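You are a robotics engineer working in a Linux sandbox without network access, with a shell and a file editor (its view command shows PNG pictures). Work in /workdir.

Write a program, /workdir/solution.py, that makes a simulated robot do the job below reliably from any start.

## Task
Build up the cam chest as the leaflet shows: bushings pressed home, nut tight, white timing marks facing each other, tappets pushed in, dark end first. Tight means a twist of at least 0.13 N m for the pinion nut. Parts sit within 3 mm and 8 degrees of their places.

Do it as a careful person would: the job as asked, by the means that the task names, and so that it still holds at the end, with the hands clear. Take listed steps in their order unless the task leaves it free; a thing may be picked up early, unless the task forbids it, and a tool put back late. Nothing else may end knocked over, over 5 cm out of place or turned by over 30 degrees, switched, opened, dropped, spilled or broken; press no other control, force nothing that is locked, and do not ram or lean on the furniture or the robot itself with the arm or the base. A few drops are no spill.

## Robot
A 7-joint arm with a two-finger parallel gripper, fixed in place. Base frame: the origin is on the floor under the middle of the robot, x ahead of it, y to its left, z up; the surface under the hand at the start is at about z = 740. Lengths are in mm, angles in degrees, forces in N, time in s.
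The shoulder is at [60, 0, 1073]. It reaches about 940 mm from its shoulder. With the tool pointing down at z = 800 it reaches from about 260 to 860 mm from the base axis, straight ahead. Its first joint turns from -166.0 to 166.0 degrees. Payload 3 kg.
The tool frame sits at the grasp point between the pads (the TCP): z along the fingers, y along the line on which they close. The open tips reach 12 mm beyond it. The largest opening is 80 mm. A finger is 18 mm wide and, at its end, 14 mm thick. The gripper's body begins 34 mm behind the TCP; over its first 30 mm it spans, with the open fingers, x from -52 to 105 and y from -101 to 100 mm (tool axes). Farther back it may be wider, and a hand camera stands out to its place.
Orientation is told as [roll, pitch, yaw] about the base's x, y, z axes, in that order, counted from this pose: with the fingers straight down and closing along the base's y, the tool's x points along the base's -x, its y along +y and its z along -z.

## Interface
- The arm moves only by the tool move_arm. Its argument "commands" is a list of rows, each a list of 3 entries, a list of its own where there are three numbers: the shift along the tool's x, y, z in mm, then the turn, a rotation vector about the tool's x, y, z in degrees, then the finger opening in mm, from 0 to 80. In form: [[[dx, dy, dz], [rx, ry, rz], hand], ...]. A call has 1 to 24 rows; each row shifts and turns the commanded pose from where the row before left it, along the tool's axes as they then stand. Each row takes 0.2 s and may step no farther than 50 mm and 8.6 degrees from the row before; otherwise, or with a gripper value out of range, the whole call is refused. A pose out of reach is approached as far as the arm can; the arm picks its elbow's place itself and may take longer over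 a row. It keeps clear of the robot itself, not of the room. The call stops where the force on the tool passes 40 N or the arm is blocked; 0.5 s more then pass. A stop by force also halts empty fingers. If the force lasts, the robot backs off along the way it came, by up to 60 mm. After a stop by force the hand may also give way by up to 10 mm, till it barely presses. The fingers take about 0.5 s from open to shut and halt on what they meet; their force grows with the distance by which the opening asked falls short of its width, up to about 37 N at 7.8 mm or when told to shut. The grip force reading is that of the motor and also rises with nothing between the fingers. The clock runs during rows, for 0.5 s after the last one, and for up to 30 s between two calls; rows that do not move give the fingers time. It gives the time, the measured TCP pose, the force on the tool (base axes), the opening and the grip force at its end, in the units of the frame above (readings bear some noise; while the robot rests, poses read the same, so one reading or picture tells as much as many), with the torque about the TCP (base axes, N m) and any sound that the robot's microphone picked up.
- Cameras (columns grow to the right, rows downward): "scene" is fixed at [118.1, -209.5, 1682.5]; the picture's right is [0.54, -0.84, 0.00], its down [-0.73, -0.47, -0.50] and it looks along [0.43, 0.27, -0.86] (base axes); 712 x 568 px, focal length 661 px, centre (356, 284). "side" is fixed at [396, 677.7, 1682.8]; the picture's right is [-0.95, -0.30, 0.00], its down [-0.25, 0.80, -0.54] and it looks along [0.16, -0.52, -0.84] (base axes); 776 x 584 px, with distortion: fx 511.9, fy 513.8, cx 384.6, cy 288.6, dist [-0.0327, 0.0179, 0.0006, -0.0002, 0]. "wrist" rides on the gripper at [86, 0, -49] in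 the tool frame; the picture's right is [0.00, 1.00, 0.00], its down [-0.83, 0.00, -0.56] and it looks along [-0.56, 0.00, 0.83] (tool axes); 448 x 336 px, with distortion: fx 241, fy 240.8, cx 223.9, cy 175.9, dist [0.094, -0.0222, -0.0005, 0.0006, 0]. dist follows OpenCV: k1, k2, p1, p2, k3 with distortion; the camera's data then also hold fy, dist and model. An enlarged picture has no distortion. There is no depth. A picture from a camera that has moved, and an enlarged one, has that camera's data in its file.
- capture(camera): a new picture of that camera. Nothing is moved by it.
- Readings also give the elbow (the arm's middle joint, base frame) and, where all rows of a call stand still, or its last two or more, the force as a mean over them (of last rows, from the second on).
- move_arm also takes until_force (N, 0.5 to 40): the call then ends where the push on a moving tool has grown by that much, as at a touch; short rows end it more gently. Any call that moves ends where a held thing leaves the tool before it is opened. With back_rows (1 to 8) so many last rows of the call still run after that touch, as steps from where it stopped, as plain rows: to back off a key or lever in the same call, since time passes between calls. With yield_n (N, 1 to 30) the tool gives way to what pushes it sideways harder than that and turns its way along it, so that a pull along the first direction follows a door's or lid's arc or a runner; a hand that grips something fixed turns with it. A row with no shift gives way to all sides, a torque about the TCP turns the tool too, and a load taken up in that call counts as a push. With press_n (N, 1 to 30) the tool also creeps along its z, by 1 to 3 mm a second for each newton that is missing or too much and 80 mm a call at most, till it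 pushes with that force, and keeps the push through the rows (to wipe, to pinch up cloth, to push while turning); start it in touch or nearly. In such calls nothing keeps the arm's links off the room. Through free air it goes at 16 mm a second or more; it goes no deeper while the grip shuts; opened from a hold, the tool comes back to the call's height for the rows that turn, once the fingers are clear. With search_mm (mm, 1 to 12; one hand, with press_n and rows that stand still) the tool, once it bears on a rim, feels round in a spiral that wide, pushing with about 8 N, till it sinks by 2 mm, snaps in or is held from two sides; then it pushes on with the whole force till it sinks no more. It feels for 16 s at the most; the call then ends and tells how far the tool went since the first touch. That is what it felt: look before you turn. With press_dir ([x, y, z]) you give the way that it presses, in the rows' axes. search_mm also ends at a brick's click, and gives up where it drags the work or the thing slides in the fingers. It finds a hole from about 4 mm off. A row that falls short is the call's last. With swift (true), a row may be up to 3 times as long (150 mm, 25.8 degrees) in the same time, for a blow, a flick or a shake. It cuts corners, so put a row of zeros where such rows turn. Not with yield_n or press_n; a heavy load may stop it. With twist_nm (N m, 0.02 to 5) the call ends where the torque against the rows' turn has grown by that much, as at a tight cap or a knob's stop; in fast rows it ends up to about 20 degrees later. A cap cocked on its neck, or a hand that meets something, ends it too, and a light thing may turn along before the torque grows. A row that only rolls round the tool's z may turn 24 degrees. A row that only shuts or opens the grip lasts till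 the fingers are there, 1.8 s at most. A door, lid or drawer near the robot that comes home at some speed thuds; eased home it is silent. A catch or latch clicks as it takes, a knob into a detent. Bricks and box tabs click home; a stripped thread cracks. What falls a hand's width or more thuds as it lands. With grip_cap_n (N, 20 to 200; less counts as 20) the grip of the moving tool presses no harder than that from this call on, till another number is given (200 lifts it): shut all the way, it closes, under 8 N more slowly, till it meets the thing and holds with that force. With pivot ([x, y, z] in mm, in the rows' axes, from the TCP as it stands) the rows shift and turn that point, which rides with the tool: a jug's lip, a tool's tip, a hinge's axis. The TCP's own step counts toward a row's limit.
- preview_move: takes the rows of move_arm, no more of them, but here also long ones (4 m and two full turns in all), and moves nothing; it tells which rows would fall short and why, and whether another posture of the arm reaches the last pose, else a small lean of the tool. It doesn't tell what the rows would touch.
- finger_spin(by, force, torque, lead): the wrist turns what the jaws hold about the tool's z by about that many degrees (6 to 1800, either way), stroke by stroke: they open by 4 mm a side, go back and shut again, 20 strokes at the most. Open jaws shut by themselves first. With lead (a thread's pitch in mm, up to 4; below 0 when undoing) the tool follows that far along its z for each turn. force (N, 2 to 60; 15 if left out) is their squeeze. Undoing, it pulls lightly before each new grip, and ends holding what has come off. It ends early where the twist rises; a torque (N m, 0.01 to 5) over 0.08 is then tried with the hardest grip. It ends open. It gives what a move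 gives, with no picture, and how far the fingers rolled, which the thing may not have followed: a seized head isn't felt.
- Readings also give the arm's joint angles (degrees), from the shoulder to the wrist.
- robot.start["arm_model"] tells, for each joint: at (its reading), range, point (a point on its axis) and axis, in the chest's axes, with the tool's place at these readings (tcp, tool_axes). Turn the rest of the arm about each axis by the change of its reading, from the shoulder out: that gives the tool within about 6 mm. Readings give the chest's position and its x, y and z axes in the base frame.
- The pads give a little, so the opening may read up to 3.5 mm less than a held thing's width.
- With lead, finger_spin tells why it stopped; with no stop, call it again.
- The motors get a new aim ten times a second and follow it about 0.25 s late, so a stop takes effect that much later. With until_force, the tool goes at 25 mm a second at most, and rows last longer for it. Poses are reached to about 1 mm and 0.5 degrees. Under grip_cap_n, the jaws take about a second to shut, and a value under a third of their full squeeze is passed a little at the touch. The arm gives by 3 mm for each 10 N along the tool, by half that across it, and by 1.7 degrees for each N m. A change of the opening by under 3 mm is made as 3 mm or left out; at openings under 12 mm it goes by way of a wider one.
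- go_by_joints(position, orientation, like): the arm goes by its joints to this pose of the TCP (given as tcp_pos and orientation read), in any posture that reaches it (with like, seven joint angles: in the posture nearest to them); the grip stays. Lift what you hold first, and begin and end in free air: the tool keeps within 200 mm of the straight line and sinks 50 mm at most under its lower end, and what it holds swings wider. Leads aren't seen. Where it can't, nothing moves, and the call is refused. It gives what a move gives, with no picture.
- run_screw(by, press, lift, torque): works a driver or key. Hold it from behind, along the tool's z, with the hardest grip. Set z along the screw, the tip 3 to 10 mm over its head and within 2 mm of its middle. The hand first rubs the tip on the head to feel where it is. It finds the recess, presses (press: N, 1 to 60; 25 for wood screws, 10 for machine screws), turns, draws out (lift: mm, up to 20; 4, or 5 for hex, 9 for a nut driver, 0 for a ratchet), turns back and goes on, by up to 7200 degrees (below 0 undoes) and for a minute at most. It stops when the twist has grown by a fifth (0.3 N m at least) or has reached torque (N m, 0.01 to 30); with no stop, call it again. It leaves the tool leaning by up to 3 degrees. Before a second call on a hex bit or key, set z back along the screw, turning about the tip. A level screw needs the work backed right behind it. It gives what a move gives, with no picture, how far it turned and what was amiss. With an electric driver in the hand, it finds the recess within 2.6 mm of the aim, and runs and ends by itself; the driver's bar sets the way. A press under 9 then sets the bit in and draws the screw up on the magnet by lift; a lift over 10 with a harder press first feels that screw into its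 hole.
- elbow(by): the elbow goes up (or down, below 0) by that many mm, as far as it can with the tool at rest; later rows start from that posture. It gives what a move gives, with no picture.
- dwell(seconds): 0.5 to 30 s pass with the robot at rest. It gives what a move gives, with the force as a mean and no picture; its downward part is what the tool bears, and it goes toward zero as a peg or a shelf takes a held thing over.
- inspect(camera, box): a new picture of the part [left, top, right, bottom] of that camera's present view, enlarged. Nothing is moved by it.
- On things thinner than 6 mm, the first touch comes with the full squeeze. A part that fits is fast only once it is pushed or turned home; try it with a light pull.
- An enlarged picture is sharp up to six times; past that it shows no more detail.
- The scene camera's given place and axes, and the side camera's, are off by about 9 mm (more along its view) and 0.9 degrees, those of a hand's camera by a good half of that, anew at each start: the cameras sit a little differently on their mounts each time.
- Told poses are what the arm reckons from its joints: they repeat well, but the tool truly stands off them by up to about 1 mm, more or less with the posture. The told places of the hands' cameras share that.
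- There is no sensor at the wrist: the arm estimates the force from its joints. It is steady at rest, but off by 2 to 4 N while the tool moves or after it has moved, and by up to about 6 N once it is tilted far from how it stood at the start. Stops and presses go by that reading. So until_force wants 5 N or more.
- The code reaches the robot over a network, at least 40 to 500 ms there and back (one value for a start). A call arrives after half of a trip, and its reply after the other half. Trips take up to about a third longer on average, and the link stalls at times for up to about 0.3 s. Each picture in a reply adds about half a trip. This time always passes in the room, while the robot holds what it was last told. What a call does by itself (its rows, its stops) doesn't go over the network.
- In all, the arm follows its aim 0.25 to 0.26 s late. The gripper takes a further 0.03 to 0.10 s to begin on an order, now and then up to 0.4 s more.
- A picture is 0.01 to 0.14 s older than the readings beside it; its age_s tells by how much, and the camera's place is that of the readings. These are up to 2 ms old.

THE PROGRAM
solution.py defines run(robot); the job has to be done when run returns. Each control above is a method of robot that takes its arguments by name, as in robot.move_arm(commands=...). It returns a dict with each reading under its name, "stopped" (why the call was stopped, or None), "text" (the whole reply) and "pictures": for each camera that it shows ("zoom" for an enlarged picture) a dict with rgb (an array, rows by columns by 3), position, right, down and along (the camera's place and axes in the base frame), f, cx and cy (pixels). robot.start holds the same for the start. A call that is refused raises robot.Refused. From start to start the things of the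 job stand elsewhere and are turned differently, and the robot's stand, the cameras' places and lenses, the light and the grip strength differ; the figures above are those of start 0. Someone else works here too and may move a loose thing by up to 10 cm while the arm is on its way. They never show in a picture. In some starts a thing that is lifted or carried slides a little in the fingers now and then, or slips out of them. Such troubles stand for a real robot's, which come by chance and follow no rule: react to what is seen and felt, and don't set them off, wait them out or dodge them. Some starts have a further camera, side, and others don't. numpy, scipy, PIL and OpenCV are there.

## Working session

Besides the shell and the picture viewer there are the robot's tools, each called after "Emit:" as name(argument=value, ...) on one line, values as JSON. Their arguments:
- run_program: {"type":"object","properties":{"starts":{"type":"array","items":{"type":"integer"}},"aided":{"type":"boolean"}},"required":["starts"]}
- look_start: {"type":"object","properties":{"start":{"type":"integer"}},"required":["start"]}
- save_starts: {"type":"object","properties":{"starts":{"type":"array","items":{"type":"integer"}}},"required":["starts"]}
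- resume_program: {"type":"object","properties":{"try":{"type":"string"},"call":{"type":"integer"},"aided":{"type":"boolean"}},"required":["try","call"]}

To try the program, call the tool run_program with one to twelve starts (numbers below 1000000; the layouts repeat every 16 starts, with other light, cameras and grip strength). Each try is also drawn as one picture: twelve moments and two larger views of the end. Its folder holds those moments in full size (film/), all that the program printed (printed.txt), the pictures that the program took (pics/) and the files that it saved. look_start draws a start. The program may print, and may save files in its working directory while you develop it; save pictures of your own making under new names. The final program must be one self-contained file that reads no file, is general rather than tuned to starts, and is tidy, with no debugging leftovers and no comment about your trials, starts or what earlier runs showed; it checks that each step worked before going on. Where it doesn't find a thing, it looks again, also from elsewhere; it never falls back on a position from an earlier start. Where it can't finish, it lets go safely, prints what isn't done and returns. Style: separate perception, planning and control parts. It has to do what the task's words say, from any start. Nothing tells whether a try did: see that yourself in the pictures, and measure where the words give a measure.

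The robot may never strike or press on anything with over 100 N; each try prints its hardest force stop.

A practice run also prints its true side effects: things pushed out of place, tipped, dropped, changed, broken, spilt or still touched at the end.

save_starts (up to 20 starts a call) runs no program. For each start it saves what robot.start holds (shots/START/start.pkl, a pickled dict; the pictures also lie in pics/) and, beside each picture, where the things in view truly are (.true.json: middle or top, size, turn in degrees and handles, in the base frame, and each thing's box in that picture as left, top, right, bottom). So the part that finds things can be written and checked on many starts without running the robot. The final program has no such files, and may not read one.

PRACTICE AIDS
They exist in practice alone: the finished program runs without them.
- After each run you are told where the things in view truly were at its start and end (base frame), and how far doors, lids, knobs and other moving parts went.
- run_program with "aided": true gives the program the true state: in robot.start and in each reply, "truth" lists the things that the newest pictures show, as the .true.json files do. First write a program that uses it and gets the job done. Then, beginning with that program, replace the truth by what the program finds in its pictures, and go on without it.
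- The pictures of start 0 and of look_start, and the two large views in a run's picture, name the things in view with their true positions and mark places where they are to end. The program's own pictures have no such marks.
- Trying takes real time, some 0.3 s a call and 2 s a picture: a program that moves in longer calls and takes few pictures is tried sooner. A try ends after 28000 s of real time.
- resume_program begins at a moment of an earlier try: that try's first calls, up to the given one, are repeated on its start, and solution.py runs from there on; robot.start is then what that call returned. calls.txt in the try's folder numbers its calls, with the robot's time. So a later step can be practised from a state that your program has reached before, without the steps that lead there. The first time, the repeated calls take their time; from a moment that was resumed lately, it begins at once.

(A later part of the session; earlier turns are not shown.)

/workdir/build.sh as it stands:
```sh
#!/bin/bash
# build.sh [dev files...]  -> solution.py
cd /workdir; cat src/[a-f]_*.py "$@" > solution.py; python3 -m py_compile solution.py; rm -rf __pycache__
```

```bash
cd /workdir && ./build.sh && wc -l solution.py src/* && cat dev/replay.py
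```

```text
  2324 solution.py
   175 src/a_geometry.py
   349 src/b_drawings.py
   680 src/c_perception.py
   548 src/d_planning.py
   503 src/e_control.py
    69 src/f_job.py
  4648 total
# replay.py RUNDIR.. : rebuild surveys/N.pkl from a run's pics (no log needed)
from lib import *
class Replay:
    class Refused(Exception): pass
    def __init__(s,R):
        n=int(R.split('start')[1]); s.start=pickle.load(open('/workdir/shots/%d/start.pkl'%(n%16),'rb')); s.files=iter(sorted(glob.glob(R+'/pics/*_zoom.json')))
        for c in('wrist','scene'): s.start['pictures'][c]=s.pic(R+'/pics/000_%s.json'%c)
    def pic(s,f): return dict(json.load(open(f)),rgb=cv2.imread(f[:-4]+'png')[...,::-1].copy())
    def inspect(s,**k): return dict(pictures=dict(zoom=s.pic(next(s.files))))
    def go_by_joints(s,position,orientation,like): return {'tcp_pos':position,'orientation':orientation,'joint angles':like,'opening':80,'stopped':None}
def scout_of(R):
    r=Replay(R); K=Kinematics(r.start); arm,sc=Arm(r,Rig(K)),Scene(guess_chest(r.start['pictures']['scene'],BENCH_GUESS)); return Scout(arm,Planner(K,sc)),sc,arm.rig
def surveyed(R):
    S,sc,m=scout_of(R); close,Vs=S.measure_chest(),S.sweep_bench(); S.calibrate_on(close+Vs); return Vs,sc
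RUNS=[r for r in sorted(glob.glob('/workdir/runs/01[3-7]_*')+glob.glob('/workdir/runs/0[2-9]?_*')) if len(glob.glob(r+'/pics/*zoom.json'))>74 and os.path.exists(r+'/pics/002_zoom.json')]
```

```bash
cd /workdir && cat src/a*.py src/b*.py
```

```text
"""Builds up the cam chest: bushings, worm, pinion, nut, cam gears, shims and tappets.

The file has five parts: geometry, the drawings of the parts, perception, planning and control;
the job at its end puts them together. Lengths are in mm, angles in degrees, forces in N.
"""
import itertools
from dataclasses import dataclass, field, replace
from functools import cache, cached_property

import cv2
import numpy as np
from scipy import ndimage
from scipy.optimize import least_squares
from scipy.spatial.transform import Rotation

# ======================================================================================
# Geometry
# ======================================================================================

EX, EY, EZ = np.eye(3)
DOWN = np.diag([-1.0, 1.0, -1.0])


def vec(*values):
    return np.array(values, float)


def norm(v):
    return np.linalg.norm(v, axis=-1)


def unit(v):
    v = np.asarray(v, float)
    return v / np.maximum(norm(v), 1e-12)[..., None]


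def wrap(angle, period=360.0):
    return (angle + period / 2) % period - period / 2


def heading(v):
    return float(np.degrees(np.arctan2(v[1], v[0])))


def level(angle):
    """The level unit vector with that heading."""
    a = np.radians(angle)
    return np.stack([np.cos(a), np.sin(a), np.zeros_like(a)], -1)


def angle_between(a, b):
    return float(np.degrees(np.arccos(np.clip(unit(a) @ unit(b), -1, 1))))


def turn(rotvec):
    """The matrix of a rotation vector in degrees."""
    return cv2.Rodrigues(np.radians(np.asarray(rotvec, float)))[0]


def turn_of(matrix):
    return Rotation.from_matrix(matrix).as_rotvec(degrees=True)


def yawed(angle):
    return turn(angle * EZ)


def swing(a, b):
    """The smallest rotation that takes direction a to direction b."""
    axis = np.cross(a, b)
    if norm(axis) < 1e-9:
        axis = np.cross(a, EX if abs(a[0]) < 0.9 else EY)
    return turn(unit(axis) * angle_between(a, b))


class Pose:
    """A place p and axes R (as columns)."""

    def __init__(self, p=(0, 0, 0), R=np.eye(3)):
        self.p, self.R = np.array(p, float), np.array(R, float)

    def __matmul__(self, other):
        if isinstance(other, Pose):
            return Pose(self @ other.p, self.R @ other.R)
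        return np.asarray(other, float) @ self.R.T + self.p

    def inverse(self):
        return Pose(-self.p @ self.R, self.R.T)

    def local(self, points):
        return (np.asarray(points, float) - self.p) @ self.R

    def shifted(self, by):
        return Pose(self.p + by, self.R)

    def raised(self, by):
        return self.shifted(by * EZ)

    def turned(self, rotation, about):
        return Pose(about + rotation @ (self.p - about), rotation @ self.R)

    def towards(self, other, share):
        return Pose(self.p + share * (other.p - self.p),
                    self.R @ turn(share * turn_of(self.R.T @ other.R)))

    @property
    def axis(self):
        return self.R[:, 2]

    @property
    def yaw(self):
        return heading(swing(self.axis, EZ) @ self.R[:, 0])


def hand_down(place, yaw):
    """The tool's pose with the fingers straight down."""
    return Pose(place, yawed(yaw) @ DOWN)


class Kinematics:
    """The arm's joints, for choosing poses that it reaches with its elbow up."""

    STRETCHED = 38.0

    def __init__(self, start):
        model = start["arm_model"]
        chest = Pose(start["chest position"], np.array(start["chest axes"]).T)
        self.at = np.array(model["at"], float)
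        self.low, self.high = np.array(model["range"], float).T
        self.points = chest @ model["point"]
        self.axes = unit(np.array(model["axis"]) @ chest.R.T)
        self.tool = chest @ Pose(model["tcp"], Rotation.from_matrix(np.array(model["tool_axes"]).T).as_matrix())
        self.shoulder, self.wrist = self.points[0], self.tool.local(self.points[5])
        self.span = norm(self.forward(vec(0, 0, 0, self.STRETCHED, 0, 0, 0))[1][5] - self.shoulder)

    def forward(self, joints):
        """The tool's pose, and a point and the direction of each joint's axis."""
        R, p = np.eye(3), np.zeros(3)
        points, axes = np.empty((7, 3)), np.empty((7, 3))
        for i, change in enumerate(joints - self.at):
            points[i], axes[i] = R @ self.points[i] + p, R @ self.axes[i]
            R = R @ turn(self.axes[i] * change)
            p = points[i] - R @ self.points[i]
        return Pose(p, R) @ self.tool, points, axes

    def is_too_far(self, pose):
        """Whether the wrist would be out of reach, however the last joint were turned."""
        shoulder = pose.local(self.shoulder)
        return np.hypot(norm(shoulder[:2]) - norm(self.wrist[:2]), shoulder[2] - self.wrist[2]) > self.span

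    def solve(self, pose, seed=None):
        """Joint angles for a pose: the nearest to a seed, else with the elbow up. None if out of reach."""
        pull = vec(0, 0, 0.5, 0, 0.05, 0, 0) if seed is None else np.zeros(7)
        if seed is None:
            bearing = heading(pose.p - 200 * pose.axis - self.shoulder)
            roll = heading(swing(pose.axis, -EZ) @ -pose.R[:, 0])
            seed = vec(bearing, 20, 0, 115, 0, 45, bearing - roll)
        joints = np.array(seed, float)
        for count in range(24):
            now, points, axes = self.forward(joints)
            error = np.r_[(pose.p - now.p) / 300, cv2.Rodrigues(pose.R @ now.R.T)[0].ravel()]
            if norm(error) < 3e-4:
                middle = (self.low + self.high) / 2
                return middle + wrap(joints - middle)
            J = np.c_[np.cross(axes, now.p - points) / 300, axes].T
            wish = -np.radians(joints) * pull * (count < 8)
            step = np.degrees(wish + J.T @ np.linalg.solve(J @ J.T + 1e-4 * np.eye(6), error - J @ wish))
            joints += step * min(1.0, 25 / np.abs(step).max())
        return None

    def margin(self, joints):
        """Degrees left to the nearest joint stop or to a stretched elbow."""
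        if joints is None:
            return -np.inf
        return min((joints - self.low).min(), (self.high - joints).min(), joints[3] - self.STRETCHED)


# ======================================================================================
# Drawings: the measures of the chest and the parts, and the edges that a camera sees of them
# ======================================================================================

def ring(centre, radius, ex=EX, ey=EY, spacing=1.5):
    """Points and tangents along a circle, as an array (n, 2, 3)."""
    count = max(12, int(2 * np.pi * radius / spacing))
    a = ((np.arange(count) + 0.5) * 2 * np.pi / count)[:, None]
    return np.stack([centre + radius * (np.cos(a) * ex + np.sin(a) * ey), np.cos(a) * ey - np.sin(a) * ex], 1)


def stroke(a, b, spacing=1.5):
    """Points and tangents along a straight edge."""
    a, b = np.asarray(a, float), np.asarray(b, float)
    count = max(2, int(norm(b - a) / spacing))
    share = ((np.arange(count) + 1) / (count + 1))[:, None]
    return np.stack([a + share * (b - a), np.tile(unit(b - a), (count, 1))], 1)


def polygon(corners, spacing=1.5):
    return np.vstack([stroke(corners[i - 1], corners[i], spacing) for i in range(len(corners))])


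def placed(edges, pose):
    return np.stack([pose @ edges[:, 0], edges[:, 1] @ pose.R.T], 1)


class Box:
    """A solid box between two corners, given in some frame."""

    def __init__(self, low, high, frame=Pose()):
        low, high = np.array(low, float), np.array(high, float)
        self.frame, self.half = frame @ Pose((low + high) / 2), np.abs(high - low) / 2

    def moved(self, pose):
        return Box(-self.half, self.half, pose @ self.frame)

    def as_prism(self):
        """A frame, half the sides of a box, and how far its upright sides are rounded outward."""
        return self.frame, self.half, 0.0

    def distance(self, points):
        over = np.abs(self.frame.local(points)) - self.half
        return norm(np.maximum(over, 0)) + np.minimum(over.max(-1), 0)

    def hides(self, points, eye, grow=0.0):
        """Which points the box hides from the eye."""
        start = self.frame.local(points)
        way = self.frame.local(eye) - start + 1e-9
        a, b = (-self.half - grow - start) / way, (self.half + grow - start) / way
        enter, leave = np.minimum(a, b).max(-1), np.maximum(a, b).min(-1)
        return (enter < leave) & (leave > 0) & (enter < 1)

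    def skin(self, spacing):
        """Points all over the box's faces."""
        steps = [np.linspace(-h, h, int(np.ceil(2 * h / spacing)) + 1) for h in self.half]
        grid = np.stack(np.meshgrid(*steps), -1).reshape(-1, 3)
        return self.frame @ grid[(np.abs(grid) > self.half - 1e-6).any(1)]


class Tube:
    """A cylinder round the z axis of some frame. It can be seen through its bore, but not reached through."""

    def __init__(self, radius, low, high, bore=0.0, frame=Pose()):
        self.radius, self.low, self.high, self.bore, self.frame = radius, low, high, bore, frame

    def moved(self, pose):
        return Tube(self.radius, self.low, self.high, self.bore, pose @ self.frame)

    def as_prism(self):
        return self.frame @ Pose((self.low + self.high) / 2 * EZ), (self.high - self.low) / 2 * EZ, self.radius

    def distance(self, points):
        local = self.frame.local(points)
        out = norm(local[..., :2]) - self.radius
        over = np.maximum(self.low - local[..., 2], local[..., 2] - self.high)
        return np.hypot(np.maximum(out, 0), np.maximum(over, 0)) + np.minimum(np.maximum(out, over), 0)

    def hides(self, points, eye, grow=0.0):
        start = self.frame.local(points)
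        way = self.frame.local(eye) - start + 1e-9
        ends = np.clip((vec(self.low - grow, self.high + grow) - start[:, 2:]) / way[:, 2:], 0, 1)
        enter, leave = ends.min(1), ends.max(1)
        nearest = np.clip(-(start * way)[:, :2].sum(1) / (way * way)[:, :2].sum(1), enter, leave)
        radii = norm(start[:, :2] + np.stack([nearest, enter, leave])[..., None] * way[:, :2])
        return (enter < leave) & (radii[0] < self.radius + grow) & (radii.max(0) > self.bore - grow)

    def skin(self, spacing):
        levels = np.linspace(self.low, self.high, int(np.ceil((self.high - self.low) / spacing)) + 1)
        return self.frame @ np.vstack([ring(z * EZ, self.radius, spacing=spacing)[:, 0] for z in levels])


class Obstacles:
    """Boxes and tubes, stacked for measuring many distances at once."""

    def __init__(self, solids):
        frames, self.halves, self.radii = zip(*(solid.as_prism() for solid in solids))
        self.places, self.axes = np.array([f.p for f in frames]), np.array([f.R for f in frames])
        self.halves, self.radii = np.array(self.halves), np.array(self.radii)

    def distances(self, points, chosen=slice(None)):
        """An array (solids, points)."""
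        over = (np.abs((points - self.places[chosen, None]) @ self.axes[chosen]) - self.halves[chosen, None]).clip(0)
        return np.hypot((np.hypot(over[..., 0], over[..., 1]) - self.radii[chosen, None]).clip(0), over[..., 2])

    def gaps(self, points, within=40):
        """The gaps between a cloud of points and the solids near it."""
        middle = points.mean(0, keepdims=True)
        near = self.distances(middle)[:, 0] < norm(points - middle).max() + within
        return self.distances(points, near).min(1)


def unhidden(edges, eye, solids, grow=0.0):
    for solid in solids:
        edges = edges[~solid.hides(edges[:, 0], eye, grow)]
    return edges


def rectangle(low, high, height, spacing=1.5):
    return polygon([(low[0], low[1], height), (high[0], low[1], height),
                    (high[0], high[1], height), (low[0], high[1], height)], spacing)


def around(edges, angles):
    """Copies of the edges, turned about z."""
    return np.vstack([placed(edges, Pose(R=yawed(angle))) for angle in angles])


class Chest:
    """The cam chest. Its frame lies on the bench between the two middle bores, x towards the leaflet."""

    FLOOR, WALL_TOP, BLOCK_TOP, PLATE_TOP = 40.0, 66.5, 75.05, 12.6
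    GUIDE_HEIGHT, GUIDE_INNER, GUIDE_OUTER = 56.9, 36.0, 60.0
    SEATS = {
        "red": Pose((21.32, 79.31, 0), yawed(-22.5)),
        "yellow": Pose((0, 27.85, 0), yawed(-22.5)),
        "green": Pose((0, -27.85, 0), yawed(22.5)),
        "blue": Pose((21.32, -79.31, 0), yawed(22.5)),
    }
    SHAFT = vec(41.36, 20.57, 0)
    SPACE = Box((-70, -140, FLOOR - 3), (110, 140, 150))
    BOSSES = [(21.32, -137.2), (68.25, -113.35), (103.35, 20.55), (68.25, 113.35), (21.32, 137.2)]
    WALL = [(-12, -123), (10, -133), (36, -131), (57, -120), (72, -98), (99, 9), (98, 35), (69, 106), (55, 122),
            (35, 132), (10, 133), (-12, 123)]

    def __init__(self):
        self.patches = {name: seat @ vec(-48, 0, self.BLOCK_TOP) for name, seat in self.SEATS.items()}
        self.solids = [Box((-self.GUIDE_OUTER, -24 * side, 0), (-self.GUIDE_INNER, 80 * side, self.BLOCK_TOP),
                           self.SEATS[name]) for name, side in (("yellow", 1), ("green", -1))]
        for a, b in itertools.pairwise(np.array(self.WALL, float)):
            frame = Pose((*a, 0), yawed(heading(b - a)))
            self.solids.append(Box((-1, -5, 0), (norm(b - a) + 1, 4, self.WALL_TOP), frame))
        self.solids += [Tube(7, 0, self.WALL_TOP, frame=Pose((x, y, 0))) for x, y in self.BOSSES]
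        self.solids += [tube.moved(Pose(self.SHAFT)) for tube in SHAFT.solids]
        self.screens = [*self.solids, Box((-20, -110, 0), (60, 110, self.FLOOR - 1.5))]
        self.solids += [Box((-75, -149, 0), (115, 149, self.PLATE_TOP)), Box((-58, -40, 0), (85, 40, self.FLOOR)),
                        Box((-20, -110, 0), (60, 110, self.FLOOR))]
        self.solids += [Tube(7, 0, 17.5, frame=Pose((x, y, 0))) for x in (-62, 103) for y in (-137, 137)]
        patch = rectangle((-55, -7), (-41, 7), self.BLOCK_TOP)
        self.middle = vec(0, 0, 0)
        self.lines = np.vstack([placed(patch, seat) for seat in self.SEATS.values()]
                               + [ring(vec(x, y, self.WALL_TOP), 2.45, spacing=0.5) for x, y in self.BOSSES])

    def edges(self, eye):
        return np.vstack([self.lines, ring(self.SHAFT + SHAFT.length * EZ, 2.95, spacing=0.5)])


@dataclass(eq=False)
class Kind:
    """A sort of part. All are round: z runs along the axis, up from the end that goes in first.

    A part that is fitted and timed has the chest's x and y axes. Rings, flanks and details are its edges; face is the
    radius and height of a ring that shows its colour. Rests: the tilts with which it can be put down, the best first.
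    Odd tilts: further ones with which it may be found.
    """

    name: str
    solids: list
    rings: list
    flanks: list
    face: tuple
    details: np.ndarray = field(default_factory=lambda: np.zeros((0, 2, 3)))
    spins: tuple = (0,)
    rests: tuple = (0,)
    odd_tilts: tuple = ()
    colour: str = ""
    marks: tuple = ()
    mark_radii: tuple = ()
    reversible: bool = False

    def __post_init__(self):
        self.length = max(tube.high for tube in self.solids)
        self.radius = max(tube.radius for tube in self.solids)
        self.middle, self.tilts = self.length / 2 * EZ, self.rests + self.odd_tilts
        self.lines = np.vstack([self.details] + [ring(z * EZ, radius) for radius, z in self.rings])

    def edges(self, eye):
        """The edges and outlines that can be seen from there."""
        lines = [self.lines]
        for radius, low, high in self.flanks:
            aside = np.degrees(np.arccos(min(1.0, radius / (norm(eye[:2]) + 1e-9))))
            if angle_between(eye - self.middle, EZ * np.sign(eye[2])) > 20:
                feet = radius * level(heading(eye) + vec(aside, -aside))
                lines += [stroke(foot + low * EZ, foot + high * EZ) for foot in feet]
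        return unhidden(np.vstack(lines), eye, self.solids, -0.15)

    def lowest(self, R):
        """The height of the part's lowest point over its origin when it has these axes."""
        return min(z * R[2, 2] - tube.radius * norm(R[:2, 2]) for tube in self.solids for z in (tube.low, tube.high))


class Pinion(Kind):
    """Its teeth are too dark to show more than their outline."""

    PITCH = 360 / 11
    TEETH = around(np.vstack([stroke((16.15, 0, 0), (16.15, 0, 10))]
                             + [stroke((12, 2.05 * side, 5 + 3.9 * end), (16.15, 0.15 * side, 5 + 4.7 * end), 1.1)
                                for side in (1, -1) for end in (1, -1)]), 170 + PITCH * np.arange(11))

    def edges(self, eye):
        points = self.TEETH[:, 0]
        x, y, z = (points + unit(eye - points) * np.sinh(np.linspace(-2.6, 2.6, 32))[:, None, None] * 4).T
        rim = np.interp(np.abs(wrap(np.degrees(np.arctan2(y, x)) - 170, self.PITCH)), (0, 3.5, 11), (15.8, 14.6, 10.2))
        return np.vstack([super().edges(eye), self.TEETH[~((np.hypot(x, y) < rim) & (np.abs(z - 5) < 4.2)).any(1)]])


@dataclass(eq=False)
class Thing:
    """A part or a fixture, where it is, and how well the pictures bear that out."""

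    kind: object
    pose: Pose
    support: float = 1.0

    @property
    def middle(self):
        return self.pose @ self.kind.middle

    @property
    def solids(self):
        return [solid.moved(self.pose) for solid in self.kind.solids]

    def ways_round(self):
        """The part and, if its ends are alike, the same part counted from its other end; the more upright first."""
        reversed_part = replace(self, pose=self.pose @ Pose(self.kind.length * EZ, turn(180 * EX)))
        return sorted([self, reversed_part], key=lambda way: -way.pose.axis[2]) if self.kind.reversible else [self]


def cam_gear(colour, marks):
    return Kind(f"{colour} cam gear",
                solids=[Tube(7.15, 0, 17), Tube(12.5, 17, 35), Tube(24.3, 40, 50), Tube(29.5, 42, 47),
                        Tube(8.05, 50, 70.1), Tube(6.9, 70.1, 72.1)],
                rings=[(5.4, 0), (7.15, 1.5), (10.75, 17.1), (24.2, 40.1),
                       (24.2, 49.9), (19.52, 50), (8.02, 50), (8.02, 70), (6.16, 72.05)],
                flanks=[(7.15, 1.5, 17), (8.05, 50, 70)], face=(13, 50),
                details=around(rectangle((15.5, -2.15), (24.87, 2.15), 50.27), marks),
                rests=(0, 60), odd_tilts=(35, 135, 85), colour=colour, marks=marks, mark_radii=(17, 18.5, 21, 23))


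SHAFT = Kind("shaft", solids=[Tube(7, 0, 78.5), Tube(4, 78.5, 92.3), Tube(2.95, 92.3, 94.4)],
             rings=[(2.95, 94.4)], flanks=[(4, 82, 92)], face=(2, 94.4),
             details=polygon([(4.9, -5.05, 40), (4.9, 5.05, 40), (4.9, 5.05, 78.6), (4.9, -5.05, 78.6)]))
GEARS = {"yellow": cam_gear("yellow", (-90, -10, 67.5)), "red": cam_gear("red", (-112.5,)),
         "green": cam_gear("green", (90, -67.5)), "blue": cam_gear("blue", (112.5,))}
BUSHING = Kind("bushing",
               solids=[Tube(9.85, 0, 11.6, 7.28), Tube(12.85, 11.6, 18.65, 7.28), Tube(12.85, 18.65, 20, 8.44)],
               rings=[(7.28, 0), (9.8, 0.9), (12.85, 11.65), (12.8, 20), (8.44, 20), (7.28, 18.65)],
               flanks=[(9.85, 0.9, 11.6), (12.85, 11.6, 20)], face=(10.7, 20),
               rests=(0, 78), odd_tilts=(180, 30, 150), colour="bronze")
WORM = Kind("worm", solids=[Tube(11.9, 0, 31, 8.4), Tube(13.2, 7, 24, 8.4)],
            rings=[(8.33, 0.1), (11.85, 0.1), (11.85, 30.9), (8.33, 30.9), (7.37, 29.8), (7.37, 1.2)],
            flanks=[(11.9, 0, 5), (11.9, 26, 31)], face=(10.1, 31),
            rests=(0, 90), odd_tilts=(22, 68), colour="steel", reversible=True)
PINION = Pinion("pinion", solids=[Tube(10.4, 0, 10, 7.5), Tube(16, 1.5, 8.5, 7.5)], rings=[(10.41, 0), (10.41, 10)],
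                flanks=[], face=(9, 10),
                details=np.vstack([around(rectangle((7.94, -1.13), (15.73, 1.13), 10.2, 1.0), [170]),
                                   *(stroke((4.8, -5.8, z), (4.8, 5.8, z)) for z in (0, 10)),
                                   [edge for z in (0, 10) for edge in ring(z * EZ, 7.53) if edge[0, 0] < 4.8]]),
                spins=(0, 11, 22), rests=(0, 90), odd_tilts=(180, 25, 155), colour="steel",
                marks=(170,), mark_radii=(9, 11, 13, 14.5))
NUT = Kind("nut", solids=[Tube(8.2, 0, 11, 4.7), Tube(9.45, 5, 6, 8.2)], rings=[(4.76, 0), (4.76, 11)], flanks=[],
           face=(6.5, 11), details=np.vstack([polygon(9.45 * level(np.arange(6) * 60.0) + z * EZ) for z in (0, 11)]),
           spins=(0, 15, 30, 45), rests=(0, 90), odd_tilts=(30, 60), colour="steel", reversible=True)
SHIM = Kind("shim", solids=[Tube(13.39, 0, 3, 9.1)], rings=[(13.36, 0), (9.06, 0), (13.36, 3), (9.06, 3)], flanks=[],
            face=(11.2, 3), odd_tilts=(20, 45, 70), colour="brass", reversible=True)
TAPPET = Kind("tappet", solids=[Tube(7.5, 0, 8.7), Tube(9.75, 8.7, 66)],
              rings=[(7.5, 1.9), (9.65, 8.9), (9.7, 50), (9.7, 53), (9.62, 65)],
              flanks=[(7.5, 2, 8), (9.75, 8.7, 65)], face=(5, 66), rests=(90,), odd_tilts=(70, 110))


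class Fixture:
    """Something on the bench that must be left alone. Its outlines are level; its slots hold parts of one kind."""

    def __init__(self, name, solids, outlines, more=(), load=None, slots=()):
        self.name, self.solids, self.outlines, self.load, self.slots = name, solids, outlines, load, slots
        self.lines, self.middle = np.vstack([*outlines, *more]), vec(0, 0, 0)

    def edges(self, eye):
        return np.vstack([self.lines, *(placed(self.load.edges(slot.local(eye)), slot) for slot in self.slots)])


def tray(name, size, pegs=(), holes=(), rests=(), outlines=(), **load):
    corner, height = vec(*size[:2]) / 2, size[2]
    solids = [Box((*-corner, 0), (*corner, height)), *rests]
    solids += [Tube(radius, 0, top, frame=Pose((0, y, 0))) for y, radius, top in pegs]
    plate = np.vstack([rectangle(-corner, corner, height, 3)] + [ring(vec(x, y, height), 7.6) for x, y in holes])
    peg_tops = [ring(vec(0, y, top), radius, spacing=0.7) for y, radius, top in pegs]
    return Fixture(name, solids, [plate, *outlines], peg_tops, **load)


def leaflet():
    card = Pose((0, 0, 4.3), turn(28.4 * EY))
    sides = [placed(stroke((0, y, 0), (0, y, 200), 3), card) for y in (-210, 210)]
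    return Fixture("leaflet", [Box((0, -211, -4), (6, 211, 300), card), Box((0, -211, 0), (160, 211, 6))],
                   [placed(stroke((0, -210, 0), (0, 210, 0), 3), card)], sides)


ROW = (-69, -23, 23, 69)
LEAFLET = leaflet()
TRAYS = [
    tray("tappet tray", (70, 190, 7.8),
         rests=[Box((x - 4, y - 9, 0), (x + 4, y + 9, 22)) for x in (-20, 20) for y in ROW],
         outlines=[np.vstack([rectangle((-33, y - 9.7), (24.3, y + 9.7), 27, 3) for y in ROW])],
         load=TAPPET, slots=[Pose((33, y, 27), turn(-90 * EY)) for y in ROW]),
    tray("shim tray", (45, 190, 7.8), rests=[Box((-13, y - 9, 0), (13, y + 9, 15.7)) for y in ROW],
         outlines=[np.vstack([ring(vec(0, y, 19), 13.4, spacing=2) for y in ROW])],
         load=SHIM, slots=[Pose((0, y, 15.7)) for y in ROW]),
    tray("gear tray", (140, 150, 21.8), holes=itertools.product((-40, 40), (-45, 45))),
    tray("bushing tray", (50, 190, 7.8), pegs=[(y, 4.3, 15) for y in ROW]),
    tray("worm tray", (50, 190, 7.8), pegs=[(65, 3.4, 19), (0, 2.3, 15)]),
]
NEEDED = {**dict.fromkeys(GEARS.values(), 1), BUSHING: 4, WORM: 1, NUT: 1, PINION: 1, SHIM: 4, TAPPET: 4}

TOLD_CAMERA = Pose((86, 0, -48.7), np.array([[0, 1, 0], [-0.8268, 0, -0.5625], [-0.5625, 0, 0.8268]]).T)
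FINGER_TIP = 12.0
HAND_BODY = [Box((-18, -101, -64), (18, 101, -34)), Box((-32, -103, -104), (32, 103, -64)),
             Box((-52, -18, -86), (-28, 18, -46)), Box((32, -14, -104), (100, 14, -68)),
             Box((-15, -13, -33), (15, 13, -4), TOLD_CAMERA)]


def finger_boxes(opening):
    """The two fingers in the tool's frame: each is thin at its end and thicker at its root."""
    half = opening / 2
    return [box for side in (1, -1) for box in (
        Box((-9, side * half, -7), (9, side * (half + 14.5), FINGER_TIP)),
        Box((-10, side * half, -14), (10, side * (half + 19.5), -7)),
        Box((-10.5, side * (half + 5), -34), (10.5, side * (half + 26), -14)))]
```

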